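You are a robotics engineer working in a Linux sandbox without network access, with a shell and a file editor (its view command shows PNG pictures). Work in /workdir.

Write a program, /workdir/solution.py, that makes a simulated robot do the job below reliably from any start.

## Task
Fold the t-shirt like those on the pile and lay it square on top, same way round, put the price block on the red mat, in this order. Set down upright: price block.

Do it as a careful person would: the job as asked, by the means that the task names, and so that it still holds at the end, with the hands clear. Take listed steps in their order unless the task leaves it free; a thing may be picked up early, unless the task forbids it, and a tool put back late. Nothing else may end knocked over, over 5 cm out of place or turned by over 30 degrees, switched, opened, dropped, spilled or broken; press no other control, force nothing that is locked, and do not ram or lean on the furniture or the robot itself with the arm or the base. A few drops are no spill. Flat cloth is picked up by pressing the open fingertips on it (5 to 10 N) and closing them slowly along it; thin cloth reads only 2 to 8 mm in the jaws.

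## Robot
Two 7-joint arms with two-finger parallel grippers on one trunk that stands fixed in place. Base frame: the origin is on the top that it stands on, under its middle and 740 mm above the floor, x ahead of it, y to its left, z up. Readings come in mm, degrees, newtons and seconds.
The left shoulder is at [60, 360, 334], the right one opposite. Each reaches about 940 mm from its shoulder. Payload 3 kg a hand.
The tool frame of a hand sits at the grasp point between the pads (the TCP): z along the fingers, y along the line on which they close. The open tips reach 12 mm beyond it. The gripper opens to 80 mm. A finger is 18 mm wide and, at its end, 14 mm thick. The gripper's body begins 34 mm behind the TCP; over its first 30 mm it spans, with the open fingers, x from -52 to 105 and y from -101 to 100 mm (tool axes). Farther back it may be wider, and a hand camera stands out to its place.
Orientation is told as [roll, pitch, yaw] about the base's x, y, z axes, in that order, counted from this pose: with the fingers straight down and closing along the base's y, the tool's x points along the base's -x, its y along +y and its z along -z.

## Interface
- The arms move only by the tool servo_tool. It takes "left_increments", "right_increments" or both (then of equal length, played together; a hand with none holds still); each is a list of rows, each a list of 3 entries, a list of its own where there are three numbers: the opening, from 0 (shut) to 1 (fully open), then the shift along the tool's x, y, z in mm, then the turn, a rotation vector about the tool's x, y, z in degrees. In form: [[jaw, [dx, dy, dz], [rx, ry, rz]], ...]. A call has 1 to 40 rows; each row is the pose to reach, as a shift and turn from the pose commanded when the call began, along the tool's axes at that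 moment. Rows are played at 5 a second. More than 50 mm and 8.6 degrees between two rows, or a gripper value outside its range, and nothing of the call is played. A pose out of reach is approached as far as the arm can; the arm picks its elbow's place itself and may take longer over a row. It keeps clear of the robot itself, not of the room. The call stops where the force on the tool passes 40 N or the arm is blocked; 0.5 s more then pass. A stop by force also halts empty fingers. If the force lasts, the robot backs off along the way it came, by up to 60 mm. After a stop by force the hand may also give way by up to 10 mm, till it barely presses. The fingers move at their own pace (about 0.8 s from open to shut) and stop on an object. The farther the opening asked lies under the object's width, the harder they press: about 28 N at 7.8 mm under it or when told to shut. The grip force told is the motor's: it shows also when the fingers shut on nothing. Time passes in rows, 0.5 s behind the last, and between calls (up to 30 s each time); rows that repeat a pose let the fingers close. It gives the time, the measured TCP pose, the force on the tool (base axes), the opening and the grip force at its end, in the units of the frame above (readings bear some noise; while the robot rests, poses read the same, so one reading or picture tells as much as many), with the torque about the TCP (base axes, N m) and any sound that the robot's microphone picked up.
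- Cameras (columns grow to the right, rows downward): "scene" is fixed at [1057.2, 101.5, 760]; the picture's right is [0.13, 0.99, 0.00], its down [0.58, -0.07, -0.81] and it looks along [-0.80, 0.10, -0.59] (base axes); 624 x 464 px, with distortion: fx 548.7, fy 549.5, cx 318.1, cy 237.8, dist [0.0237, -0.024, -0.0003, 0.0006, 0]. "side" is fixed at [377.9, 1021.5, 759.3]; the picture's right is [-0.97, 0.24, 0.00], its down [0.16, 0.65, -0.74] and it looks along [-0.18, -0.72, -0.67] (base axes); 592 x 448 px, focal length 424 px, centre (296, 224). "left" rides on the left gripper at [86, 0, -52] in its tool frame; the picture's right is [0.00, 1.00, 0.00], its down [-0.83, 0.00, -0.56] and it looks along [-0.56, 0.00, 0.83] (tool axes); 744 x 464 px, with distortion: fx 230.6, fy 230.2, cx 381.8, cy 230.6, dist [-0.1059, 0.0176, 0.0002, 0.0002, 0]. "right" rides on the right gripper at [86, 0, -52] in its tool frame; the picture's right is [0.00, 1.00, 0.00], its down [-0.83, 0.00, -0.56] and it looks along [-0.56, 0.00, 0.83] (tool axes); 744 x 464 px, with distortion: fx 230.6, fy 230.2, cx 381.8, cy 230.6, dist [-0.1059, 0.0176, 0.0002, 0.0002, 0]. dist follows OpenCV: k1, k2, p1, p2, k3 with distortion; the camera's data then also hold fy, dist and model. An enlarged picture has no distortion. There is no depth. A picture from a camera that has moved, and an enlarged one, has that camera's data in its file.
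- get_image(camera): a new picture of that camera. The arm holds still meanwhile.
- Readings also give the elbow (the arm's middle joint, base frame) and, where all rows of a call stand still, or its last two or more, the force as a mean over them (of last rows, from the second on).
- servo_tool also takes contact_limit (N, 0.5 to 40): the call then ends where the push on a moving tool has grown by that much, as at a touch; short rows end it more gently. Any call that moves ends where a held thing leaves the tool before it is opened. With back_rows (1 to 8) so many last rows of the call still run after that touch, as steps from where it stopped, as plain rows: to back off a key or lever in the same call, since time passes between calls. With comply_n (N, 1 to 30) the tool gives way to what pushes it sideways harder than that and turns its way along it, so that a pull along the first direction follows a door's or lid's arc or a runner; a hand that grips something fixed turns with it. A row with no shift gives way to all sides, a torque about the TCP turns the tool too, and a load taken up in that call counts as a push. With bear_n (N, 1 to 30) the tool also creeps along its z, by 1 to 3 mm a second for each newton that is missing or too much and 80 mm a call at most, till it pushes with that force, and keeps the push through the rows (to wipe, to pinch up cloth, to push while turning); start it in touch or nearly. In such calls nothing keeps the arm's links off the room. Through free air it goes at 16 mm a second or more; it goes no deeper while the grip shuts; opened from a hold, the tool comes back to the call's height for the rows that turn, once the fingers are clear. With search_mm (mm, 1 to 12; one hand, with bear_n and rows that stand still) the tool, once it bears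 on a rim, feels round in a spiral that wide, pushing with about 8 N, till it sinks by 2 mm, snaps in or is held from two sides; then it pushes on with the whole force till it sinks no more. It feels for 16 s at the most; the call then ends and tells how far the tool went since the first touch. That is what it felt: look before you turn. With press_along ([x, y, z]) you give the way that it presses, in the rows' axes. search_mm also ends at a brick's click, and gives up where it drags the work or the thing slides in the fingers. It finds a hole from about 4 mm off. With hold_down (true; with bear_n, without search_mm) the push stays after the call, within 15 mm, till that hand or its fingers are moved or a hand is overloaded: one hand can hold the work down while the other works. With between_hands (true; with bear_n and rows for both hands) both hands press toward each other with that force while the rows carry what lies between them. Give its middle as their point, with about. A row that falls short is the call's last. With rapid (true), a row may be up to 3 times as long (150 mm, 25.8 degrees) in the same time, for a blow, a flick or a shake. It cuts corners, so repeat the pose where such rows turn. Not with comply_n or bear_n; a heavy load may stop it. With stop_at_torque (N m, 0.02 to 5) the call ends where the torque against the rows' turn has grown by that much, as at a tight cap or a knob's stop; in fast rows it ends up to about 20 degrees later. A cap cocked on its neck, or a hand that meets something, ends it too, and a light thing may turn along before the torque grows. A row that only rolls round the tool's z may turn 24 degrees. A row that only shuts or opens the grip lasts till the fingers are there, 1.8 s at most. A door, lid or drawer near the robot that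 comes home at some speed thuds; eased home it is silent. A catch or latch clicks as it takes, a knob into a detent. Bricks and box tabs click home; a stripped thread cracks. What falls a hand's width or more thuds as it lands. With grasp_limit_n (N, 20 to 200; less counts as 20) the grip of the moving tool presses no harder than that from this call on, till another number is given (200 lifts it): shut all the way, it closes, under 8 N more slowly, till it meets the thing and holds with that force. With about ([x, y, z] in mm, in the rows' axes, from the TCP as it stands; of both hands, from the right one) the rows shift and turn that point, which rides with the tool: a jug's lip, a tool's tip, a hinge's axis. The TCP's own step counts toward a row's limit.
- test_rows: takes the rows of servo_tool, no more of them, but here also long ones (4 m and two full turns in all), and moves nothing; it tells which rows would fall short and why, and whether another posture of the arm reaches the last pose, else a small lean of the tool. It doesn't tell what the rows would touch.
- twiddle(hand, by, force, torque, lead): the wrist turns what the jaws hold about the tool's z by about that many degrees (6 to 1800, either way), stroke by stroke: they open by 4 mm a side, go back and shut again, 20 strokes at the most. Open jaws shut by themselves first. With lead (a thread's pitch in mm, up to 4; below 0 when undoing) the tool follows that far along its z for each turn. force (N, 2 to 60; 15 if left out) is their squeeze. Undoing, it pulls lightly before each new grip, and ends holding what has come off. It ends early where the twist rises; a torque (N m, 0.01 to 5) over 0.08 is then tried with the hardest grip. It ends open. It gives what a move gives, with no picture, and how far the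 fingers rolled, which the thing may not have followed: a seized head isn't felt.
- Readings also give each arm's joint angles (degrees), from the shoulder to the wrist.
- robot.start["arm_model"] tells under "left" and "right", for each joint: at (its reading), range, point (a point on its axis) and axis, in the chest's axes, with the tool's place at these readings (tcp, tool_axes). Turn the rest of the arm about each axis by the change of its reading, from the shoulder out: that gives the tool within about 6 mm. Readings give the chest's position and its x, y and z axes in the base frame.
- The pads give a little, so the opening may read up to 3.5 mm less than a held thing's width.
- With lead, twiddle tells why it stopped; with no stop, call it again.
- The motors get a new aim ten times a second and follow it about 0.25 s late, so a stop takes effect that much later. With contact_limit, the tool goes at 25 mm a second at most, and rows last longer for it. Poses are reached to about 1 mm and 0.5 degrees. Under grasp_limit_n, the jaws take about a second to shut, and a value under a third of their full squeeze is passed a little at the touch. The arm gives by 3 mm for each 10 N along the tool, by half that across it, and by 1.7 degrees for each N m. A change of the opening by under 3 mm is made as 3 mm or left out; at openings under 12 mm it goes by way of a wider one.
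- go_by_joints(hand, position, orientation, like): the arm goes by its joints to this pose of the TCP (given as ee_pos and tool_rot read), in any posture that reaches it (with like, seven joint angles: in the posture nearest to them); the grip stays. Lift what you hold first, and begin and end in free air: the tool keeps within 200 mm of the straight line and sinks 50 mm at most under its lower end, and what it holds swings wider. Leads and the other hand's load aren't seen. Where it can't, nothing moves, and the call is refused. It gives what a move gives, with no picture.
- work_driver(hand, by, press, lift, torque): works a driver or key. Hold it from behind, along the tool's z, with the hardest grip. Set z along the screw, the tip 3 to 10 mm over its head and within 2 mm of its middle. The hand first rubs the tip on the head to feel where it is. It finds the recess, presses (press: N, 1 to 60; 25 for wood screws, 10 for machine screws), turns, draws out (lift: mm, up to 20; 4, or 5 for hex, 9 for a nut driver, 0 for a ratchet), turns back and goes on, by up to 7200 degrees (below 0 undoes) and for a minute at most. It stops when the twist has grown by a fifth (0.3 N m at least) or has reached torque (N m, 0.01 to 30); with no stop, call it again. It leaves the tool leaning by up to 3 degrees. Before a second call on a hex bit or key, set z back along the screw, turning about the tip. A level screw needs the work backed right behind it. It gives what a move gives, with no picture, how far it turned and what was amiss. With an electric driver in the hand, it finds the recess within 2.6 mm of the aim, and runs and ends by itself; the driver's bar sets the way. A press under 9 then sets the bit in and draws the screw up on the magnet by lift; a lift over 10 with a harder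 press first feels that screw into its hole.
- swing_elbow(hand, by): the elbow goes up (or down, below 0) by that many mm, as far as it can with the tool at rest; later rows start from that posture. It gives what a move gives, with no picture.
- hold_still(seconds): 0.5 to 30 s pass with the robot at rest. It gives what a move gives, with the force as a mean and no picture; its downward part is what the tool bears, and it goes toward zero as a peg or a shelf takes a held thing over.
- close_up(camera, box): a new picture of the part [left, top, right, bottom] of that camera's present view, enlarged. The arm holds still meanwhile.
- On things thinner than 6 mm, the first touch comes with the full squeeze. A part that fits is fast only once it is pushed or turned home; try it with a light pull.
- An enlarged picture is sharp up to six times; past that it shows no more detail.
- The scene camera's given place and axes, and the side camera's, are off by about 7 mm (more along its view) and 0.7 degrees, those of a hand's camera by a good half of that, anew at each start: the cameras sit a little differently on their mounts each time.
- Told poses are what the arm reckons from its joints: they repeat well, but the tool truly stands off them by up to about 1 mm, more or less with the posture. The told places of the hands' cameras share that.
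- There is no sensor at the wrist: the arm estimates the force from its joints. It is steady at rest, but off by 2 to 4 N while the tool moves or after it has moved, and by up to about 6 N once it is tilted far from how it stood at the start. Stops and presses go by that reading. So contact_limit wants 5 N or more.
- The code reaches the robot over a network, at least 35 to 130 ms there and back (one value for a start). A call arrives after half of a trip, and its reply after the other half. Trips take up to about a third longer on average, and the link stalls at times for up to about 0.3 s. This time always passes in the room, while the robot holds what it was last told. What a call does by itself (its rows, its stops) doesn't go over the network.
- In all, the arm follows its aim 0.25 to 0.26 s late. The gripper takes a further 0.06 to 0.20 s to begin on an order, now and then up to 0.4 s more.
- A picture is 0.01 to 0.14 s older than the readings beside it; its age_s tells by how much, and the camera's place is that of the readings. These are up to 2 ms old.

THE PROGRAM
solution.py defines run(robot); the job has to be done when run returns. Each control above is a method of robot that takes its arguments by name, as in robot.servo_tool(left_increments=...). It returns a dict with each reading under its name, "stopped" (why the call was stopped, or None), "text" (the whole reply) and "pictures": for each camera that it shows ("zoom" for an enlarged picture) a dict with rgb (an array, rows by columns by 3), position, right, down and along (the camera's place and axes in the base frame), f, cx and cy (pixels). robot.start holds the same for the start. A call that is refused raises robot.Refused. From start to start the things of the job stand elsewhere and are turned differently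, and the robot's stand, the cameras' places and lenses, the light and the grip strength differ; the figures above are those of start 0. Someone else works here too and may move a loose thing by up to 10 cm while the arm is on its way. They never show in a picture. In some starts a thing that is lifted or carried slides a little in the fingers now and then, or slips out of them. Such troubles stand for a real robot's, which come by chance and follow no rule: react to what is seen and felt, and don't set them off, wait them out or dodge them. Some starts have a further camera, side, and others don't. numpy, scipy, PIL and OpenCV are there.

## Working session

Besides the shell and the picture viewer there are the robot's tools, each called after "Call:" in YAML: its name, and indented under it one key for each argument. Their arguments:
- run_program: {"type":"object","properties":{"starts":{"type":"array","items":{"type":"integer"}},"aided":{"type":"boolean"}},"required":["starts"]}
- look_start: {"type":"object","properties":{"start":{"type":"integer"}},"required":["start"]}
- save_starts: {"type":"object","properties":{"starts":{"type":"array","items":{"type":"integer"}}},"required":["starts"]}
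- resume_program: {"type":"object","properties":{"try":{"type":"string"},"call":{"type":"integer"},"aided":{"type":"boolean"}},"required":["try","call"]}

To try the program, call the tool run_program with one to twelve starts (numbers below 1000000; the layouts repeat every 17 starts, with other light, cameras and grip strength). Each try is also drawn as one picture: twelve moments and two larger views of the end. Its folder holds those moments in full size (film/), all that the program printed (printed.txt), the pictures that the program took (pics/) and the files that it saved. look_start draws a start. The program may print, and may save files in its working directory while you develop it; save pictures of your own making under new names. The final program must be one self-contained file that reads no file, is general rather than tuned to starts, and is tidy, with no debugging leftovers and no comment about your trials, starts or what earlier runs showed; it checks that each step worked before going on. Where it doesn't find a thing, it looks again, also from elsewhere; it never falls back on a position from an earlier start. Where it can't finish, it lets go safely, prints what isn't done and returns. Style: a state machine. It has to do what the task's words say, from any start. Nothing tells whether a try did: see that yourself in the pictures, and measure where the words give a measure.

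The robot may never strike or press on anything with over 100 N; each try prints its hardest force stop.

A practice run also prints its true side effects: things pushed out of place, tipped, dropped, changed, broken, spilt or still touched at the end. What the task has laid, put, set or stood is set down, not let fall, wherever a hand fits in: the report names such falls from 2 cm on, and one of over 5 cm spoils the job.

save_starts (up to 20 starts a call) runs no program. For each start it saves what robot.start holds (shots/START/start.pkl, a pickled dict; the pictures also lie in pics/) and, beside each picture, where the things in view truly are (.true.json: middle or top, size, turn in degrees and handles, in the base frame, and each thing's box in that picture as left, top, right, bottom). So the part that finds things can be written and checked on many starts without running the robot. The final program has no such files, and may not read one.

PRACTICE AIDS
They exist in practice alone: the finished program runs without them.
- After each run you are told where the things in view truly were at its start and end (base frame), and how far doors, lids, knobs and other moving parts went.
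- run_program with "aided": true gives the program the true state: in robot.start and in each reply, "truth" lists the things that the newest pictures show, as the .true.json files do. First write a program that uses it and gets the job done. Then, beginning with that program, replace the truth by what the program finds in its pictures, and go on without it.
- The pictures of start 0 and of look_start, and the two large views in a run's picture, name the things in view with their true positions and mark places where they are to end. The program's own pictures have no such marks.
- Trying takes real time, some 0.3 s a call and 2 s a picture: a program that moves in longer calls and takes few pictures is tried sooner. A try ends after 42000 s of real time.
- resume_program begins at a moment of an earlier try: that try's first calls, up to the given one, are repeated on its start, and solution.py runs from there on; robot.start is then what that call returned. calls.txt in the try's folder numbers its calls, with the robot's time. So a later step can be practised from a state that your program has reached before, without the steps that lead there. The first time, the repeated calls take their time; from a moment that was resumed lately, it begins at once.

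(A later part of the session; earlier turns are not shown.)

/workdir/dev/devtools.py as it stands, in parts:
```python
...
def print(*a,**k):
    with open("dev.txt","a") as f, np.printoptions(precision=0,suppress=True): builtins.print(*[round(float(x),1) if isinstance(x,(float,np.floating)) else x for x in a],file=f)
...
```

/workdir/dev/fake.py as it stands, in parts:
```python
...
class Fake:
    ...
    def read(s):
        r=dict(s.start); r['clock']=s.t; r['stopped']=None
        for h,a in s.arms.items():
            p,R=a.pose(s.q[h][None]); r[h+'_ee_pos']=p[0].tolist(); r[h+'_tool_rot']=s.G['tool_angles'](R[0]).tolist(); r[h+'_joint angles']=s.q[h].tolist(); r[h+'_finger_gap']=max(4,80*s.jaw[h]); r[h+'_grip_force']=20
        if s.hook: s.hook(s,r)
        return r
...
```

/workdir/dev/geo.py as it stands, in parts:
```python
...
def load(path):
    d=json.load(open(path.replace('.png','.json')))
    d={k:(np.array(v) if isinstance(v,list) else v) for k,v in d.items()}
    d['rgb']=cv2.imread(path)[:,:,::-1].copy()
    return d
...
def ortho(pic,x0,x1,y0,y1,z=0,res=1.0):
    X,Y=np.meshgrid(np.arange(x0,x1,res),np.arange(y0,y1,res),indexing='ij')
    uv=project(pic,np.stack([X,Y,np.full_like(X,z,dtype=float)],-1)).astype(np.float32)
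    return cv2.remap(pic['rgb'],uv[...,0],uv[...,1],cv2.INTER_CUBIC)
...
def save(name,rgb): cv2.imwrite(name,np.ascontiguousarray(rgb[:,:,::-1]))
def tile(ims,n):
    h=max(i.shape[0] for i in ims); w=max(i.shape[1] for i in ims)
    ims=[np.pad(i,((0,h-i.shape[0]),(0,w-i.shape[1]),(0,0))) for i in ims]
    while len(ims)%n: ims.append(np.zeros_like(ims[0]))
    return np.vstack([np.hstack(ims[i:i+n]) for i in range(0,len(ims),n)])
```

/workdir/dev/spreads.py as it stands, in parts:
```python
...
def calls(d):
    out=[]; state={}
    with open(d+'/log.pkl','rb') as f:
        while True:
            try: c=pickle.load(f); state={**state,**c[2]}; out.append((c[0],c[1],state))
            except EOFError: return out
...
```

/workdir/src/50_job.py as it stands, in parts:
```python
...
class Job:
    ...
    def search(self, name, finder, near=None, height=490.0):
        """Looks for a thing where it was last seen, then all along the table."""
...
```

Call:
run_program:
  starts: [34,35,36,37,38,40,41,42,44,47,48,50]
  aided: true

```text
start 34: the program ran to its end; ended at 446 s after 201 calls; force stops 0; side effects: none; picture: runs/035_start34/film.png
truly, at the start (base frame, mm): yellow t-shirt middle [233.0, -87.0, 26.0], its own corners (two of the hem, then the upper outer ends) [[215.0, -82.0, 1.0], [254.0, -136.0, 1.0], [279.0, -170.0, 5.0], [161.0, -20.0, 1.0]], the middle of its top edge [244.0, -201.0, 1.0], 24% lying open; price block middle [302.0, 684.0, 18.0], turned -17.0 degrees; red mat top [347.0, 515.0, 3.0], turned 90.0 degrees; folded yellow t-shirt middle [92.0, 570.0, 52.0], turned 102.0 degrees; folded yellow t-shirt middle [85.0, 571.0, 31.0], turned 104.0 degrees; folded yellow t-shirt middle [81.0, 563.0, 10.0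], turned 101.0 degrees
truly, at the end (base frame, mm): yellow t-shirt middle [98.0, 564.0, 75.0], its own corners (two of the hem, then the upper outer ends) [[29.0, 505.0, 68.0], [8.0, 580.0, 69.0], [58.0, 541.0, 88.0], [32.0, 542.0, 75.0]], the middle of its top edge [4.0, 550.0, 66.0], 26% lying open; price block middle [348.0, 515.0, 21.0], turned -19.0 degrees; red mat top [347.0, 515.0, 3.0], turned 90.0 degrees; folded yellow t-shirt middle [94.0, 570.0, 52.0], turned 103.0 degrees; folded yellow t-shirt middle [84.0, 571.0, 31.0], turned 104.0 degrees; folded yellow t-shirt middle [80.0, 563.0, 10.0], turned 101.0 degrees

start 35: the program ran to its end; ended at 490 s after 245 calls; force stops 0; side effects: none; picture: runs/035_start35/film.png
truly, at the start (base frame, mm): yellow t-shirt middle [241.0, 34.0, 26.0], its own corners (two of the hem, then the upper outer ends) [[223.0, 40.0, 1.0], [257.0, -17.0, 1.0], [280.0, -53.0, 5.0], [174.0, 107.0, 1.0]], the middle of its top edge [242.0, -81.0, 1.0], 24% lying open; price block middle [311.0, 762.0, 18.0], turned -114.0 degrees; red mat top [347.0, 565.0, 3.0], turned 90.0 degrees; folded yellow t-shirt middle [192.0, 558.0, 52.0], turned 96.0 degrees; folded yellow t-shirt middle [185.0, 559.0, 31.0], turned 97.0 degrees; folded yellow t-shirt middle [180.0, 554.0, 10.0], turned 94.0 degrees
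truly, at the end (base frame, mm): yellow t-shirt middle [140.0, 554.0, 74.0], its own corners (two of the hem, then the upper outer ends) [[80.0, 518.0, 67.0], [68.0, 584.0, 65.0], [72.0, 579.0, 68.0], [90.0, 541.0, 65.0]], the middle of its top edge [64.0, 539.0, 35.0], 25% lying open; price block middle [345.0, 565.0, 21.0], turned -176.0 degrees; red mat top [347.0, 565.0, 3.0], turned 90.0 degrees; folded yellow t-shirt middle [191.0, 559.0, 52.0], turned 94.0 degrees; folded yellow t-shirt middle [184.0, 559.0, 31.0], turned 97.0 degrees; folded yellow t-shirt middle [179.0, 554.0, 10.0], turned 94.0 degrees

start 36: the program ran to its end; ended at 361 s after 184 calls; force stops 0; side effects: shop tee is still touched; picture: runs/035_start36/film.png
truly, at the start (base frame, mm): yellow t-shirt middle [146.0, 8.0, 26.0], its own corners (two of the hem, then the upper outer ends) [[132.0, 21.0, 1.0], [140.0, -46.0, 1.0], [146.0, -87.0, 5.0], [115.0, 102.0, 1.0]], the middle of its top edge [100.0, -98.0, 1.0], 24% lying open; price block middle [277.0, 688.0, 18.0], turned -33.0 degrees; red mat top [347.0, 565.0, 3.0], turned 90.0 degrees; folded yellow t-shirt middle [64.0, 597.0, 52.0], turned 91.0 degrees; folded yellow t-shirt middle [58.0, 603.0, 31.0], turned 92.0 degrees; folded yellow t-shirt middle [55.0, 599.0, 10.0], turned 89.0 degrees
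truly, at the end (base frame, mm): yellow t-shirt middle [339.0, -157.0, 452.0], its own corners (two of the hem, then the upper outer ends) [[328.0, -129.0, 395.0], [265.0, -140.0, 238.0], [348.0, -126.0, 246.0], [369.0, -98.0, 677.0]], the middle of its top edge [384.0, -144.0, 455.0], 12% lying open; price block middle [277.0, 688.0, 18.0], turned -33.0 degrees; red mat top [347.0, 565.0, 3.0], turned 90.0 degrees

start 37: the program ran to its end; ended at 490 s after 250 calls; force stops 1, the hardest at 58 N; side effects: shop tee is still touched; picture: runs/035_start37/film.png
truly, at the start (base frame, mm): yellow t-shirt middle [176.0, -32.0, 26.0], its own corners (two of the hem, then the upper outer ends) [[159.0, -24.0, 1.0], [189.0, -83.0, 1.0], [208.0, -121.0, 5.0], [114.0, 46.0, 1.0]], the middle of its top edge [169.0, -146.0, 1.0], 24% lying open; price block middle [372.0, 685.0, 18.0], turned 116.0 degrees; red mat top [347.0, 565.0, 3.0], turned 90.0 degrees; folded yellow t-shirt middle [167.0, 654.0, 52.0], turned 109.0 degrees; folded yellow t-shirt middle [161.0, 660.0, 31.0], turned 110.0 degrees
truly, at the end (base frame, mm): yellow t-shirt middle [365.0, 129.0, 408.0], its own corners (two of the hem, then the upper outer ends) [[332.0, 147.0, 426.0], [350.0, 150.0, 653.0], [370.0, 151.0, 338.0], [388.0, 54.0, 218.0]], the middle of its top edge [355.0, 194.0, 273.0], 15% lying open; price block middle [372.0, 685.0, 18.0], turned 116.0 degrees; red mat top [347.0, 565.0, 3.0], turned 90.0 degrees

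start 38: the program ran to its end; ended at 432 s after 198 calls; force stops 0; side effects: none; picture: runs/035_start38/film.png
truly, at the start (base frame, mm): yellow t-shirt middle [179.0, -6.0, 26.0], its own corners (two of the hem, then the upper outer ends) [[160.0, -4.0, 1.0], [207.0, -52.0, 1.0], [237.0, -81.0, 5.0], [97.0, 49.0, 1.0]], the middle of its top edge [207.0, -118.0, 1.0], 24% lying open; price block middle [309.0, 718.0, 18.0], turned -155.0 degrees; red mat top [347.0, 515.0, 3.0], turned 90.0 degrees; folded yellow t-shirt middle [109.0, 561.0, 52.0], turned 71.0 degrees; folded yellow t-shirt middle [109.0, 571.0, 31.0], turned 72.0 degrees; folded yellow t-shirt middle [102.0, 565.0, 10.0], turned 70.0 degrees
truly, at the end (base frame, mm): yellow t-shirt middle [111.0, 559.0, 77.0], its own corners (two of the hem, then the upper outer ends) [[51.0, 570.0, 73.0], [47.0, 613.0, 70.0], [73.0, 644.0, 71.0], [60.0, 549.0, 72.0]], the middle of its top edge [11.0, 573.0, 64.0], 26% lying open; price block middle [347.0, 515.0, 21.0], turned 176.0 degrees; red mat top [347.0, 515.0, 3.0], turned 90.0 degrees; folded yellow t-shirt middle [111.0, 561.0, 52.0], turned 73.0 degrees; folded yellow t-shirt middle [108.0, 571.0, 31.0], turned 73.0 degrees; folded yellow t-shirt middle [101.0, 565.0, 10.0], turned 70.0 degrees

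start 40: the program ran to its end; ended at 338 s after 155 calls; force stops 0; side effects: none; picture: runs/035_start40/film.png
truly, at the start (base frame, mm): yellow t-shirt middle [213.0, 25.0, 26.0], its own corners (two of the hem, then the upper outer ends) [[198.0, 37.0, 1.0], [214.0, -28.0, 1.0], [225.0, -69.0, 5.0], [170.0, 115.0, 1.0]], the middle of its top edge [180.0, -85.0, 1.0], 24% lying open; price block middle [398.0, 606.0, 18.0], turned 98.0 degrees; red mat top [347.0, 565.0, 3.0], turned 90.0 degrees; folded yellow t-shirt middle [130.0, 586.0, 52.0], turned 83.0 degrees
truly, at the end (base frame, mm): yellow t-shirt middle [267.0, 24.0, 5.0], its own corners (two of the hem, then the upper outer ends) [[103.0, -160.0, 2.0], [125.0, 139.0, 4.0], [389.0, 171.0, 2.0], [410.0, -168.0, 4.0]], the middle of its top edge [445.0, 53.0, -6.0], 77% lying open; price block middle [398.0, 606.0, 18.0], turned 98.0 degrees; red mat top [347.0, 565.0, 3.0], turned 90.0 degrees

start 41: the program ran to its end; ended at 465 s after 202 calls; force stops 0; side effects: none; picture: runs/035_start41/film.png
truly, at the start (base frame, mm): yellow t-shirt middle [258.0, -45.0, 26.0], its own corners (two of the hem, then the upper outer ends) [[239.0, -45.0, 1.0], [290.0, -88.0, 1.0], [322.0, -115.0, 5.0], [171.0, 3.0, 1.0]], the middle of its top edge [296.0, -154.0, 1.0], 24% lying open; price block middle [326.0, 578.0, 18.0], turned 95.0 degrees; red mat top [397.0, 515.0, 3.0], turned 90.0 degrees; folded yellow t-shirt middle [136.0, 565.0, 52.0], turned 68.0 degrees; folded yellow t-shirt middle [137.0, 572.0, 31.0], turned 69.0 degrees; folded yellow t-shirt middle [130.0, 566.0, 10.0], turned 66.0 degrees
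truly, at the end (base frame, mm): yellow t-shirt middle [138.0, 565.0, 76.0], its own corners (two of the hem, then the upper outer ends) [[60.0, 588.0, 76.0], [97.0, 629.0, 75.0], [96.0, 641.0, 81.0], [76.0, 566.0, 72.0]], the middle of its top edge [43.0, 598.0, 76.0], 26% lying open; price block middle [393.0, 514.0, 21.0], turned 96.0 degrees; red mat top [397.0, 515.0, 3.0], turned 90.0 degrees; folded yellow t-shirt middle [137.0, 565.0, 52.0], turned 70.0 degrees; folded yellow t-shirt middle [135.0, 572.0, 31.0], turned 69.0 degrees; folded yellow t-shirt middle [129.0, 567.0, 10.0], turned 66.0 degrees

start 42: the program ran to its end; ended at 250 s after 139 calls; force stops 2, the hardest at 60 N; side effects: shop tee is still touched; picture: runs/035_start42/film.png
truly, at the start (base frame, mm): yellow t-shirt middle [254.0, -52.0, 26.0], its own corners (two of the hem, then the upper outer ends) [[236.0, -47.0, 1.0], [276.0, -101.0, 1.0], [302.0, -134.0, 5.0], [180.0, 14.0, 1.0]], the middle of its top edge [268.0, -166.0, 1.0], 24% lying open; price block middle [396.0, 600.0, 18.0], turned 73.0 degrees; red mat top [397.0, 465.0, 3.0], turned 90.0 degrees; folded yellow t-shirt middle [211.0, 546.0, 52.0], turned 87.0 degrees; folded yellow t-shirt middle [208.0, 555.0, 31.0], turned 88.0 degrees; folded yellow t-shirt middle [203.0, 551.0, 10.0], turned 85.0 degrees
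truly, at the end (base frame, mm): yellow t-shirt middle [344.0, -121.0, 537.0], its own corners (two of the hem, then the upper outer ends) [[318.0, -173.0, 465.0], [278.0, -104.0, 318.0], [421.0, -76.0, 366.0], [313.0, -115.0, 690.0]], the middle of its top edge [287.0, -73.0, 551.0], 11% lying open; price block middle [396.0, 600.0, 18.0], turned 73.0 degrees; red mat top [397.0, 465.0, 3.0], turned 90.0 degrees

start 44: the program ran to its end; ended at 266 s after 121 calls; force stops 0; side effects: none; picture: runs/035_start44/film.png
truly, at the start (base frame, mm): yellow t-shirt middle [217.0, -90.0, 26.0], its own corners (two of the hem, then the upper outer ends) [[200.0, -82.0, 1.0], [228.0, -143.0, 1.0], [246.0, -181.0, 5.0], [159.0, -10.0, 1.0]], the middle of its top edge [206.0, -205.0, 1.0], 24% lying open; price block middle [381.0, 722.0, 18.0], turned 26.0 degrees; red mat top [397.0, 565.0, 3.0], turned 90.0 degrees; folded yellow t-shirt middle [105.0, 610.0, 52.0], turned 103.0 degrees
truly, at the end (base frame, mm): yellow t-shirt middle [321.0, 47.0, 10.0], its own corners (two of the hem, then the upper outer ends) [[136.0, -36.0, 14.0], [124.0, 69.0, 28.0], [410.0, 137.0, 46.0], [438.0, 70.0, 30.0]], the middle of its top edge [493.0, 37.0, -2.0], 51% lying open; price block middle [381.0, 722.0, 18.0], turned 26.0 degrees; red mat top [397.0, 565.0, 3.0], turned 90.0 degrees

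start 47: the program ran to its end; ended at 429 s after 199 calls; force stops 0; side effects: none; picture: runs/035_start47/film.png
truly, at the start (base frame, mm): yellow t-shirt middle [184.0, -95.0, 26.0], its own corners (two of the hem, then the upper outer ends) [[168.0, -86.0, 1.0], [192.0, -148.0, 1.0], [208.0, -187.0, 5.0], [131.0, -12.0, 1.0]], the middle of its top edge [167.0, -209.0, 1.0], 24% lying open; price block middle [425.0, 641.0, 18.0], turned 118.0 degrees; red mat top [397.0, 515.0, 3.0], turned 90.0 degrees; folded yellow t-shirt middle [214.0, 557.0, 52.0], turned 62.0 degrees; folded yellow t-shirt middle [216.0, 560.0, 31.0], turned 63.0 degrees; folded yellow t-shirt middle [208.0, 558.0, 10.0], turned 61.0 degrees
truly, at the end (base frame, mm): yellow t-shirt middle [210.0, 558.0, 78.0], its own corners (two of the hem, then the upper outer ends) [[146.0, 564.0, 71.0], [171.0, 607.0, 78.0], [148.0, 585.0, 74.0], [148.0, 578.0, 75.0]], the middle of its top edge [130.0, 619.0, 65.0], 25% lying open; price block middle [394.0, 516.0, 21.0], turned 87.0 degrees; red mat top [397.0, 515.0, 3.0], turned 90.0 degrees; folded yellow t-shirt middle [213.0, 559.0, 52.0], turned 63.0 degrees; folded yellow t-shirt middle [214.0, 561.0, 31.0], turned 63.0 degrees; folded yellow t-shirt middle [207.0, 558.0, 10.0], turned 61.0 degrees

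start 48: the program ran to its end; ended at 189 s after 96 calls; force stops 2, the hardest at 59 N; side effects: none; picture: runs/035_start48/film.png
truly, at the start (base frame, mm): yellow t-shirt middle [238.0, -13.0, 26.0], its own corners (two of the hem, then the upper outer ends) [[220.0, -6.0, 1.0], [254.0, -64.0, 1.0], [275.0, -100.0, 5.0], [172.0, 61.0, 1.0]], the middle of its top edge [238.0, -128.0, 1.0], 24% lying open; price block middle [355.0, 674.0, 18.0], turned -122.0 degrees; red mat top [347.0, 565.0, 3.0], turned 90.0 degrees; folded yellow t-shirt middle [149.0, 591.0, 52.0], turned 75.0 degrees
truly, at the end (base frame, mm): yellow t-shirt middle [337.0, -19.0, 15.0], its own corners (two of the hem, then the upper outer ends) [[250.0, -207.0, 2.0], [194.0, 84.0, 2.0], [356.0, 206.0, 11.0], [373.0, -129.0, 46.0]], the middle of its top edge [427.0, -5.0, 2.0], 49% lying open; price block middle [355.0, 674.0, 18.0], turned -122.0 degrees; red mat top [347.0, 565.0, 3.0], turned 90.0 degrees

start 50: the program ran to its end; ended at 512 s after 241 calls; force stops 0; side effects: none; picture: runs/035_start50/film.png
truly, at the start (base frame, mm): yellow t-shirt middle [290.0, -196.0, 26.0], its own corners (two of the hem, then the upper outer ends) [[274.0, -185.0, 1.0], [293.0, -249.0, 1.0], [305.0, -289.0, 5.0], [244.0, -108.0, 1.0]], the middle of its top edge [262.0, -307.0, 1.0], 24% lying open; price block middle [334.0, 724.0, 18.0], turned 92.0 degrees; red mat top [397.0, 465.0, 3.0], turned 90.0 degrees; folded yellow t-shirt middle [178.0, 539.0, 52.0], turned 78.0 degrees; folded yellow t-shirt middle [177.0, 554.0, 31.0], turned 79.0 degrees; folded yellow t-shirt middle [171.0, 547.0, 10.0], turned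 77.0 degrees
truly, at the end (base frame, mm): yellow t-shirt middle [193.0, 530.0, 77.0], its own corners (two of the hem, then the upper outer ends) [[106.0, 522.0, 79.0], [128.0, 598.0, 84.0], [136.0, 534.0, 80.0], [163.0, 512.0, 72.0]], the middle of its top edge [93.0, 530.0, 75.0], 24% lying open; price block middle [397.0, 463.0, 21.0], turned 2.0 degrees; red mat top [397.0, 465.0, 3.0], turned 90.0 degrees; folded yellow t-shirt middle [177.0, 540.0, 52.0], turned 79.0 degrees; folded yellow t-shirt middle [175.0, 554.0, 31.0], turned 79.0 degrees; folded yellow t-shirt middle [169.0, 548.0, 10.0], turned 77.0 degrees
```

```bash
cd /workdir && cat > dev/story.sh <<'EOF'
#!/bin/sh
# story.sh RUN [starts]: the condensed log
r=$1; shift
for d in $(if [ $# -gt 0 ]; then for s in "$@"; do echo runs/${r}_start$s; done; else ls -d runs/${r}_*; fi); do echo "== $d"
grep -v '^  #\|^  T\|^PLAN\|^  truth\|^slab\|^edge\|^END' $d/dev.txt | python3 -c "
import sys,re
out=[]
for l in sys.stdin:
    l=l.strip().replace('array','').replace('([','[').replace('])',']').replace('. ',' ').replace('.]',']').replace('.,',',')
    if l.startswith('STATE'): w=l.split(); l=w[1]+'@'+w[3]
    elif l.startswith('TIPS'): l='T:'+l.split()[2]+'>'+l.split()[-1]
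    elif l.startswith('FORCED'): l='F:'+l.split()[-1]
    elif l.startswith('LIFT'): l='L:'+l.split()[1][0]+l.split()[-2]
    elif l.startswith('hem'): l='hem:'+'/'.join(x[0] for x in l.split()[-4:-2])
    elif l.startswith('strip'): l='strip'
    elif l.startswith('block') or l.startswith('[') or l[0].isdigit(): continue
    elif l.startswith('SETBACK'): l='\n  !! '+l[8:110]+'\n '
    out.append(re.sub(' +',' ',l))
print(' ',' '.join(out))"
done
EOF
chmod +x dev/story.sh; dev/story.sh 035 | cut -c1-900
```

```text
== runs/035_start34
  survey@0 lift_heap@20 L:rsleeve3(33) take_tip@29 T:sleeve3(20)>sleeve2(12) T:sleeve3(23)>sleeve2(5) spread_hem@43 lay_flat@47 hem:T/F measure_shirt@59 flat [72 -2] 0.6 289.0 301.0 390.6 fold_left_side@63 fold_right_side@71 fold_in_half@81 strip check_packet@94 packet [339 -6] 1.5 222.6 171.2 [-79 80] full 90.0 sun [5 3] F 106.3 clear_front@98 clear_front@112 slide_tray_out@121 slide_tray_out@126 fetch_tray@129 check_packet@137 packet [339 -5] 1.5 222.9 170.8 [-80 80] full 90.0 sun [6 3] F 105.9 load_tray@139 REFUSED it found no way there; nothing moved right [ 1 -27 -1 142 -0 65 0] [ 28 54 -8 87 35 98 -79] REFUSED it found no way there; nothing moved right [ 1 -27 -1 142 -0 65 0] [ 28 54 -8 87 35 98 -79] on tray [-34 2] return_tray@156 push_tray_home@163 square_shirt@165 offset [-44 1] square_shirt@175 offset [ 8 -2] put_block@180 put_block@192 UNDONE []
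== runs/035_start35
  survey@0 lift_heap@20 L:rsleeve3(37) take_tip@29 T:sleeve3(25)>sleeve2(20) T:sleeve3(25)>sleeve2(3) spread_hem@43 lay_flat@47 hem:T/F measure_shirt@59 flat [70 -1] 0.4 297.0 309.0 390.5 fold_left_side@63 fold_right_side@71 fold_in_half@81 strip REFUSED it found no way there; nothing moved right [ -0 -27 0 142 0 65 0] [ 5 58 23 87 17 90 -66] REFUSED it found no way there; nothing moved right [ -0 -27 0 142 0 65 0] [ 5 58 23 87 17 90 -66] check_packet@96 packet [343 7] 1.0 231.5 180.2 [-85 83] full 90.5 sun [ 5 -1] F 111.0 clear_front@100 slide_tray_out@106 slide_tray_out@111 fetch_tray@114 check_packet@122 packet [343 6] 1.0 231.6 180.2 [-85 84] full 90.5 sun [ 5 -0] F 110.7 load_tray@124 REFUSED it found no way there; nothing moved right [ -0 -27 0 142 0 65 0] [ 9 60 22 80 8 99 -63] REFUSED it found no way there; nothing moved right [ -0 -27 0 142 0 65 0] [ 9 60 22 80 8 99 -63] on tray
 !! square_shirt the fingers shut on nothing
  square_shirt@162 offset [-68 -2] square_shirt@176 offset [-67 -2] 
 !! square_shirt the fingers shut on nothing
  square_shirt@189 offset [-68 -2] put_block@194 
 !! put_block stopped in row 1 (left hand): the force on the tool changed by as much as was asked; the com
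  put_block@206 
 !! put_block stopped in row 10 (left hand): the force on the tool changed by as much as was asked; the co
  put_block@221 put_block@234 UNDONE ['lay it square on the pile']
== runs/035_start36
  survey@0 lift_heap@20 L:rsleeve3(34) take_tip@29 T:sleeve3(20)>sleeve2(11) T:sleeve3(22)>sleeve2(14) spread_hem@43 lay_flat@47 hem:T/F measure_shirt@59 flat [78 0] -0.0 287.0 299.0 380.0 fold_left_side@63 fold_right_side@71 fold_in_half@81 strip check_packet@94 packet [346 -6] 7.0 219.5 179.9 [-80 85] full 86.3 sun [-19 9] F 128.9 
 !! check_packet the shirt is not folded neatly
  start_over@100 L:rsleeve3(56) take_tip@109 T:sleeve3(81)>hem1(14) spread_hem@117 take_tip@122 T:hem1(7)>sleeve3(200) T:hem1(6)>sleeve3(110) take_tip@137 T:hem1(6)>sleeve3(82) T:hem1(7)>sleeve3(181) take_tip@153 T:hem1(6)>sleeve3(69) spread_hem@162 take_tip@167 T:sleeve3(49)>sleeve2(15) T:sleeve3(48)>sleeve2(32) UNDONE ['fold the t-shirt', 'lay it square on the pile', 'put the price block on the red mat']
== runs/035_start37
  survey@0 lift_heap@20 L:rsleeve3(32) take_tip@29 T:sleeve3(19)>sleeve2(11) T:sleeve3(21)>sleeve2(3) spread_hem@43 lay_flat@47 hem:T/F measure_shirt@61 flat [81 0] 2.2 295.0 298.0 375.0 lay_flat@65 hem:T/F measure_shirt@76 flat [78 3] -0.8 287.0 292.0 383.3 fold_left_side@80 fold_right_side@91 fold_in_half@101 strip REFUSED it found no way there; nothing moved right [ 0 -27 -0 142 0 65 0] [ 4 57 23 89 18 89 -66] REFUSED it found no way there; nothing moved right [ 0 -27 -0 142 0 65 0] [ 4 57 23 89 18 89 -66] 
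 !! fold_in_half the fingers shut on nothing
  fold_in_half@116 strip REFUSED it found no way there; nothing moved right [ -0 -27 0 142 0 65 -0] [ 4 57 23 89 18 89 -66] REFUSED it found no way there; nothing moved right [ -0 -27 0 142 0 65 -0] [ 4 57 23 89 18 89 -66] 
 !! fold_in_half the fingers shut on nothing
  fold_in_half@131 strip 
 !! fold_in_half the fingers shut on nothing
  fold_in_half@144 strip 
 !! fold_in_half the fingers shut on nothing
  start_over@157 L:rsleeve3(49) take_tip@168 T:sleeve3(30)>hem1(31) spread_hem@176 take_tip@181 T:hem1(36)>sleeve3(217) T:hem1(36)>sleeve3(119) take_tip@196 T:hem1(36)>sleeve3(122) T:hem1(37)>sleeve3(239) take_tip@212 T:hem1(37)>sleeve2(155) T:hem1(37)>sleeve3(114) take_tip@228 T:hem1(36)>sleeve3(112) T:hem1(38)>sleeve3(232) UNDONE ['fold the t-shirt', 'lay it square on the pile', 'put the price block on the red mat']
== runs/035_start38
  survey@0 lift_heap@20 L:rsleeve3(39) take_tip@29 T:sleeve3(16)>sleeve2(21) T:sleeve3(23)>sleeve2(15) spread_hem@43 lay_flat@47 hem:T/F measure_shirt@59 flat [46 -4] 1.6 309.0 318.0 427.1 fold_left_side@63 fold_right_side@71 fold_in_half@81 strip check_packet@94 packet [342 9] 3.0 233.8 172.6 [-81 79] full 91.3 sun [10 -3] F 106.6 clear_front@98 slide_tray_out@104 slide_tray_out@109 fetch_tray@112 check_packet@120 packet [343 7] 4.5 231.8 172.8 [-79 81] full 91.8 sun [10 -1] F 106.1 load_tray@122 REFUSED it found no way there; nothing moved right [ 1 -27 -1 142 -1 65 1] [ 12 62 22 77 6 101 -64] REFUSED it found no way there; nothing moved right [ 1 -27 -1 142 -1 65 1] [ 12 62 22 77 6 101 -64] on tray [-40 -3] return_tray@139 push_tray_home@146 square_shirt@148 offset [-43 -6] square_shirt@158 offset [ 5 -7] put_block@163 
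 !! put_block the fingers shut on nothing
  put_block@176 put_block@189 UNDONE []
== runs/035_start40
  survey@0 lift_heap@20 L:rsleeve3(34) take_tip@29 T:sleeve3(20)>sleeve2(11) T:sleeve3(21)>sleeve2(25) spread_hem@43 lay_flat@47 hem:T/F measure_shirt@59 flat [92 3] -2.5 291.0 298.0 365.4 lay_flat@63 hem:T/F measure_shirt@73 flat [90 -2] -0.3 287.0 293.0 372.1 
 !! measure_shirt the shirt does not lie flat
  start_over@79 L:rsleeve3(24) take_tip@88 T:sleeve3(16)>hem1(5) T:sleeve3(17)>hem1(6) spread_hem@102 lay_flat@106 hem:F/T spread_hem@117 lay_flat@121 hem:T/F measure_shirt@133 flat [89 -2] 2.3 301.0 308.0 379.8 lay_flat@137 hem:T/F measure_shirt@147 flat [87 5] 5.8 294.0 316.0 377.6 
 !! measure_shirt the shirt does not lie flat
  UNDONE ['fold the t-shirt', 'lay it square on the pile', 'put the price block on the red mat']
== runs/035_start41
  survey@0 lift_heap@20 L:rsleeve3(33) take_tip@29 T:sleeve3(23)>sleeve2(24) F:hem1(4) T:sleeve3(23)>sleeve2(13) F:hem1(8) spread_hem@43 lay_flat@47 hem:F/T spread_hem@58 lay_flat@62 hem:T/F measure_shirt@74 flat [119 -8] 0.5 299.0 307.0 393.3 fold_left_side@78 fold_right_side@86 fold_in_half@95 strip REFUSED it found no way there; nothing moved right [ 0 -27 0 142 -0 65 -0] [ 2 65 25 75 13 96 -63] REFUSED it found no way there; nothing moved right [ 0 -27 0 142 -0 65 -0] [ 2 65 25 75 13 96 -63] check_packet@110 packet [390 -5] 1.5 234.8 162.4 [-76 75] full 87.2 sun [13 -5] F 104.0 clear_front@114 slide_tray_out@120 slide_tray_out@125 fetch_tray@128 check_packet@136 packet [390 -6] 1.5 234.6 164.2 [-76 76] full 86.3 sun [13 -5] F 104.1 load_tray@138 REFUSED it found no way there; nothing moved right [ -0 -27 0 142 0 65 0] [ 10 69 22 62 4 108 -63] REFUSED it found no way there; nothing mo
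== runs/035_start42
  survey@0 lift_heap@22 L:rsleeve3(31) take_tip@31 T:sleeve3(18)>sleeve2(6) F:hem1(9) T:sleeve3(18)>sleeve2(18) F:hem1(4) spread_hem@45 lay_flat@49 hem:F/T spread_hem@61 lay_flat@65 hem:T/F 
 !! lay_flat stopped in row 5 (left hand): the force on the tool passed its limit at 60 N (the readings ar
  start_over@77 L:rsleeve3(68) take_tip@88 T:sleeve3(41)>sleeve2(62) take_tip@97 T:sleeve3(42)>sleeve2(59) take_tip@107 T:sleeve3(42)>sleeve2(61) take_tip@117 T:sleeve3(42)>sleeve2(60) take_tip@127 T:sleeve3(42)>sleeve2(64) UNDONE ['fold the t-shirt', 'lay it square on the pile', 'put the price block on the red mat']
== runs/035_start44
  survey@0 lift_heap@20 L:rsleeve3(36) take_tip@29 T:sleeve3(14)>sleeve2(11) F:sleeve2(11) T:sleeve3(17)>sleeve2(9) F:sleeve2(9) spread_hem@43 lay_flat@47 hem:F/F 
 !! lay_flat the hem does not lie free
  start_over@53 L:rsleeve3(36) take_tip@62 T:sleeve3(15)>sleeve2(16) T:sleeve3(17)>sleeve2(17) spread_hem@76 lay_flat@80 hem:T/F measure_shirt@92 flat [105 18] 2.8 285.0 292.0 402.8 fold_left_side@96 fold_right_side@104 fold_in_half@113 strip 
 !! fold_in_half a side of the shirt is not turned in
  UNDONE ['fold the t-shirt', 'lay it square on the pile', 'put the price block on the red mat']
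== runs/035_start47
  survey@0 lift_heap@21 L:rsleeve3(35) take_tip@30 T:sleeve3(15)>sleeve2(11) F:hem1(46) T:sleeve3(17)>sleeve2(15) F:hem1(10) spread_hem@44 lay_flat@48 hem:F/T spread_hem@59 lay_flat@63 hem:T/F measure_shirt@75 flat [118 0] 1.7 303.0 309.0 391.9 fold_left_side@79 fold_right_side@87 fold_in_half@96 strip check_packet@109 packet [393 15] 3.5 233.6 166.3 [-78 78] full 89.2 sun [7 0] F 109.5 clear_front@113 slide_tray_out@119 slide_tray_out@124 fetch_tray@127 check_packet@135 packet [394 15] 4.5 233.3 166.1 [-78 78] full 89.4 sun [7 1] F 110.1 load_tray@137 REFUSED it found no way there; nothing moved right [ 0 -27 -0 142 -0 65 0] [ 9 67 21 66 13 102 -63] REFUSED it found no way there; nothing moved right [ 0 -27 -0 142 -0 65 0] [ 9 67 21 66 13 102 -63] on tray [-44 1] return_tray@154 push_tray_home@161 square_shirt@163 offset [-57 1] square_shirt@173 offset [11 9] put_block@178 put_block@190
== runs/035_start48
  survey@0 lift_heap@20 L:rsleeve3(33) take_tip@29 T:sleeve3(16)>sleeve2(11) T:sleeve3(19)>sleeve2(12) spread_hem@43 lay_flat@47 hem:T/F 
 !! lay_flat stopped in row 5 (left hand): the force on the tool passed its limit at 50 N (the readings ar
  start_over@59 L:rsleeve3(44) take_tip@70 T:sleeve3(13)>sleeve2(13) spread_hem@78 lay_flat@82 hem:T/F 
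 !! lay_flat stopped in row 5 (right hand): the force on the tool passed its limit at 59 N (the readings a
  UNDONE ['fold the t-shirt', 'lay it square on the pile', 'put the price block on the red mat']
== runs/035_start50
  survey@0 lift_heap@22 REFUSED it found no way there; nothing moved left [ 4 -7 38 114 26 98 38] [32 28 32 75 15 97 62] REFUSED it found no way there; nothing moved left [ -0 -27 -0 142 0 65 -0] [32 28 32 75 15 97 62] L:rsleeve3(35) take_tip@34 T:sleeve3(26)>sleeve2(11) F:hem1(15) T:sleeve3(26)>sleeve2(12) F:hem1(41) take_tip@49 T:sleeve3(26)>sleeve2(16) F:hem1(28) take_tip@59 T:sleeve3(26)>sleeve2(18) F:hem1(14) T:sleeve3(26)>sleeve2(26) F:hem1(19) spread_hem@74 lay_flat@78 hem:F/T spread_hem@89 lay_flat@93 hem:T/F measure_shirt@105 flat [116 -1] 0.4 307.0 311.0 403.2 fold_left_side@109 fold_right_side@117 
 !! fold_right_side the fingers shut on nothing
  fold_right_side@129 fold_in_half@136 strip check_packet@149 packet [399 3] 1.0 222.6 167.3 [-77 77] full 87.3 sun [16 -5] F 95.1 clear_front@153 slide_tray_out@159 slide_tray_out@164 fetch_tray@167 check_packet@175 packet [398 3] 1.0 220.9 167.2 [-77 78] full 87.5 sun [17 -4] F 93.8 load_tray@177 REFUSED it found no way there; nothing moved right [ -0 -27 0 142 0 65 0] [ 10 69 22 61 5 108 -62] REFUSED it found no way there; nothing moved right [ -0 -27 0 142 0 65 0] [ 10 69 22 61 5 108 -62] on tray [-44 -3] return_tray@194 push_tray_home@201 square_shirt@203 offset [-59 -8] square_shirt@213 offset [18 -3] put_block@218 put_block@230 UNDONE []
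```

```bash
cd /workdir && for s in 42 48; do echo == $s; grep -B9 -A1 "SETBACK lay_flat" runs/035_start$s/dev.txt | cut -c1-250 | grep -v truth; done; grep -h "PLAN lay_flat" runs/035_*/dev.txt | cut -c1-150
```

```text
== 42
  #67 go_by t=136 (+3.2, real 2) L [342, 0, 399] [0, 34, 0] F[-1, -2, -2] gap 48.3/0.0 
  #68 servo t=137 (+1.2, real 1) L [342, 0, 399] [0, 34, 0] F[-1, -2, -2] gap 79.9/0.0 
hem [array([234., 126.]), array([ 256., -174.])] True False 72792.0 1524.0
PLAN lay_flat 14 {'l': 1, 'r': 3} r.joint4=13@[143, -133, 28]
  #70 go_by t=143 (+6.0, real 3) L [257, 105, 64] [0, 0, -86] F[2, -2, -3] gap 79.9/0.0 
  #71 go_by t=146 (+2.8, real 2) R [276, -146, 67] [0, 12, 94] F[-1, -1, 1] gap 48.3/0.1 
  #72 servo t=147 (+1.4, real 5) L [257, 106, 22] [0, 0, -86] F[1, 1, 0] gap 32.0/0.0 R [276, -146, 23] [0, 12, 94] F[-1, -1, 2] gap 32.3/0.0 
  #73 servo t=149 (+2.0, real 18) L [259, 105, 15] [0, 0, -86] F[2, 1, 0] gap 32.0/0.1 R [276, -148, 17] [0, 12, 94] F[-1, -1, 1] gap 32.3/0.1 STOP stopped in row 5 (left hand): the force on the tool passed its limit at 60 N (the readings are from af
SETBACK lay_flat stopped in row 5 (left hand): the force on the tool passed its limit at 60 N (the readings are from after the stop); the commanded pose is now the measured one
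== 48
  #49 go_by t=99 (+3.5, real 2) L [342, 0, 399] [0, 34, 0] F[0, 0, 0] gap 47.6/0.0 
  #50 servo t=100 (+1.5, real 1) L [342, 0, 399] [0, 34, 0] F[0, 0, 0] gap 79.6/0.1 
hem [array([204., 113.]), array([ 252., -169.])] True False 66964.0 None
PLAN lay_flat 5 {'l': 0, 'r': 1} l.joint4=7@[99, 135, 44] r.joint4=5@[269, -143, 65]
  #52 go_by t=106 (+6.4, real 4) L [229, 95, 65] [0, 0, -80] F[2, -1, 0] gap 79.6/0.2 
  #53 go_by t=109 (+2.3, real 9) R [269, -144, 66] [0, 0, 100] F[1, 0, 0] gap 48.4/0.0 
  #54 servo t=110 (+1.5, real 20) L [229, 95, 22] [0, 0, -80] F[1, 0, -1] gap 32.0/0.0 R [270, -144, 22] [0, 0, 100] F[0, 0, 0] gap 32.4/0.1 
  #55 servo t=112 (+2.1, real 32) L [230, 94, 15] [0, 0, -80] F[2, -2, 4] gap 32.0/0.1 R [271, -144, 15] [-1, 0, 100] F[0, 0, 2] gap 32.4/0.0 STOP stopped in row 5 (left hand): the force on the tool passed its limit at 50 N (the readings are from aft
SETBACK lay_flat stopped in row 5 (left hand): the force on the tool passed its limit at 50 N (the readings are from after the stop); the commanded pose is now the measured one
--
  #84 go_by t=171 (+3.5, real 2) L [342, 0, 399] [0, 34, 0] F[2, 0, 1] gap 47.6/0.0 
  #85 servo t=172 (+1.5, real 1) L [342, 0, 399] [0, 34, 0] F[2, 0, 1] gap 79.6/0.1 
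hem [array([184.,  81.]), array([ 228., -199.])] True False 73488.0 None
PLAN lay_flat 5 {'l': 0, 'r': 3} l.joint4=7@[99, 134, 44] r.joint4=5@[245, -168, 66]
  #87 go_by t=179 (+6.5, real 3) L [210, 63, 65] [0, 0, -81] F[2, -1, -1] gap 79.6/0.1 
  #88 go_by t=182 (+2.5, real 2) R [245, -169, 67] [0, 12, 99] F[-1, 0, 0] gap 48.0/0.1 
  #89 servo t=183 (+1.2, real 5) L [208, 63, 22] [0, 0, -81] F[1, -1, 1] gap 32.0/0.0 R [246, -169, 23] [0, 12, 99] F[-2, 0, 0] gap 32.0/0.1 
  #90 servo t=185 (+2.3, real 24) L [209, 63, 15] [0, 0, -81] F[1, -1, 1] gap 32.0/0.1 R [247, -171, 16] [0, 12, 99] F[-1, 0, 2] gap 32.0/0.1 STOP stopped in row 5 (right hand): the force on the tool passed its limit at 59 N (the readings are from af
SETBACK lay_flat stopped in row 5 (right hand): the force on the tool passed its limit at 59 N (the readings are from after the stop); the commanded pose is now the measured one
PLAN lay_flat 5 {'l': 0, 'r': 0} l.joint4=5@[227, 107, 64] r.joint4=6@[99, -135, 44]
PLAN lay_flat 7 {'l': 0, 'r': 3} l.joint4=7@[98, 134, 44] r.joint4=8@[98, -134, 44]
PLAN lay_flat 1 {'l': 0, 'r': 0} l.joint4=0@[226, 119, 64] r.joint4=6@[99, -136, 44]
PLAN lay_flat -1 {'l': 0, 'r': 0} l.joint4=6@[99, 135, 44] r.joint4=0@[250, -138, 65]
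PLAN lay_flat -2 {'l': 6, 'r': 6} l.trunk=3@[87, 115, 24] l.joint4=3@[87, 115, 67] r.joint4=1@[100, -121, 67] between=-1@[87, 115, 67]
PLAN lay_flat 16 {'l': 2, 'r': 5}
PLAN lay_flat 5 {'l': 0, 'r': 0} l.joint4=6@[229, 106, 65] r.joint4=6@[251, -123, 64]
PLAN lay_flat 0 {'l': 6, 'r': 6} l.trunk=9@[106, 118, 24] l.joint4=2@[106, 118, 67] r.joint4=3@[115, -120, 67] between=0@[106, 118, 67]
PLAN lay_flat 9 {'l': 3, 'r': 0} l.joint4=9@[112, 134, 44] r.joint4=8@[112, -135, 44]
PLAN lay_flat 2 {'l': 6, 'r': 9} l.joint4=4@[126, 120, 67] r.trunk=11@[116, -130, 24] r.joint4=8@[112, -135, 44] between=1@[126, 120, 67]
PLAN lay_flat 6 {'l': 0, 'r': 1} l.joint4=10@[144, 133, 28] r.joint4=5@[275, -147, 65]
PLAN lay_flat 14 {'l': 1, 'r': 3} r.joint4=13@[143, -133, 28]
PLAN lay_flat 15 {'l': 0, 'r': 6} r.joint4=14@[143, -133, 28]
PLAN lay_flat 5 {'l': 0, 'r': 0} l.joint4=5@[244, 119, 65] r.joint4=7@[277, -144, 64]
PLAN lay_flat 5 {'l': 0, 'r': 1} l.joint4=7@[99, 135, 44] r.joint4=5@[269, -143, 65]
PLAN lay_flat 5 {'l': 0, 'r': 3} l.joint4=7@[99, 134, 44] r.joint4=5@[245, -168, 66]
PLAN lay_flat 2 {'l': 0, 'r': 0} l.joint4=3@[255, 134, 65] r.joint4=9@[274, -135, 65]
```

```bash
cd /workdir && python - <<'EOF'
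import sys,glob,re,os,pickle
sys.path.insert(0,'dev'); os.chdir('dev')
open('states.py','w').write('''"""states.py RUN STATE [starts=..] [box=..] [res=..] [n=..] [most=..]: the first top view taken in each visit of a state"""
import sys,glob,re,os
from geo import *
from spreads import calls
def views(d,state):
    txt=open(d+'/dev.txt').read(); cs=calls(d)
    idx=[n for n,c in enumerate(cs) if c[0]=='get_image' and c[1]['camera']=='left']
    fs=[f for f in sorted(glob.glob(d+'/pics/*_left.png')) if '/000_' not in f]
    ms=list(re.finditer(r'STATE (\\w+) call (\\d+)',txt))
    for m,nx in zip(ms,ms[1:]+[None]):
        if m.group(1) in state.split(','):
            k=[i for i,n in enumerate(idx) if int(m.group(2))<=n<(int(nx.group(2)) if nx else 9999) and i<len(fs)]
            if k: yield int(m.group(2)),fs[k[0]],fs[0],float(re.search(r'felt ([\\d.]+)',txt).group(1)),cs[idx[k[0]]][2]
if __name__=='__main__':
    starts=None; box=(30,560,-250,250); res=2.0; n=6; most=9; z=4
    for a in sys.argv[3:]: exec(a)
    ims=[]
    for d in sorted(glob.glob('/workdir/runs/'+sys.argv[1]+'_*')):
        if starts and int(d.split('start')[-1]) not in starts: continue
        for c,f,f0,e,r in list(views(d,sys.argv[2]))[:most]:
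            im=ortho(load(f),*box,z,res); cv2.putText(im,d.split('start')[-1]+'@%d'%c,(3,14),0,0.45,(255,0,255),1)
            im[int(min((e-box[0])/res,len(im)-1)),::6]=(0,255,255); ims.append(im)
    save('/tmp/s.png',tile(ims,n))
''')
EOF
cd dev && python states.py 035 measure_shirt
```

```text
(no output)
```

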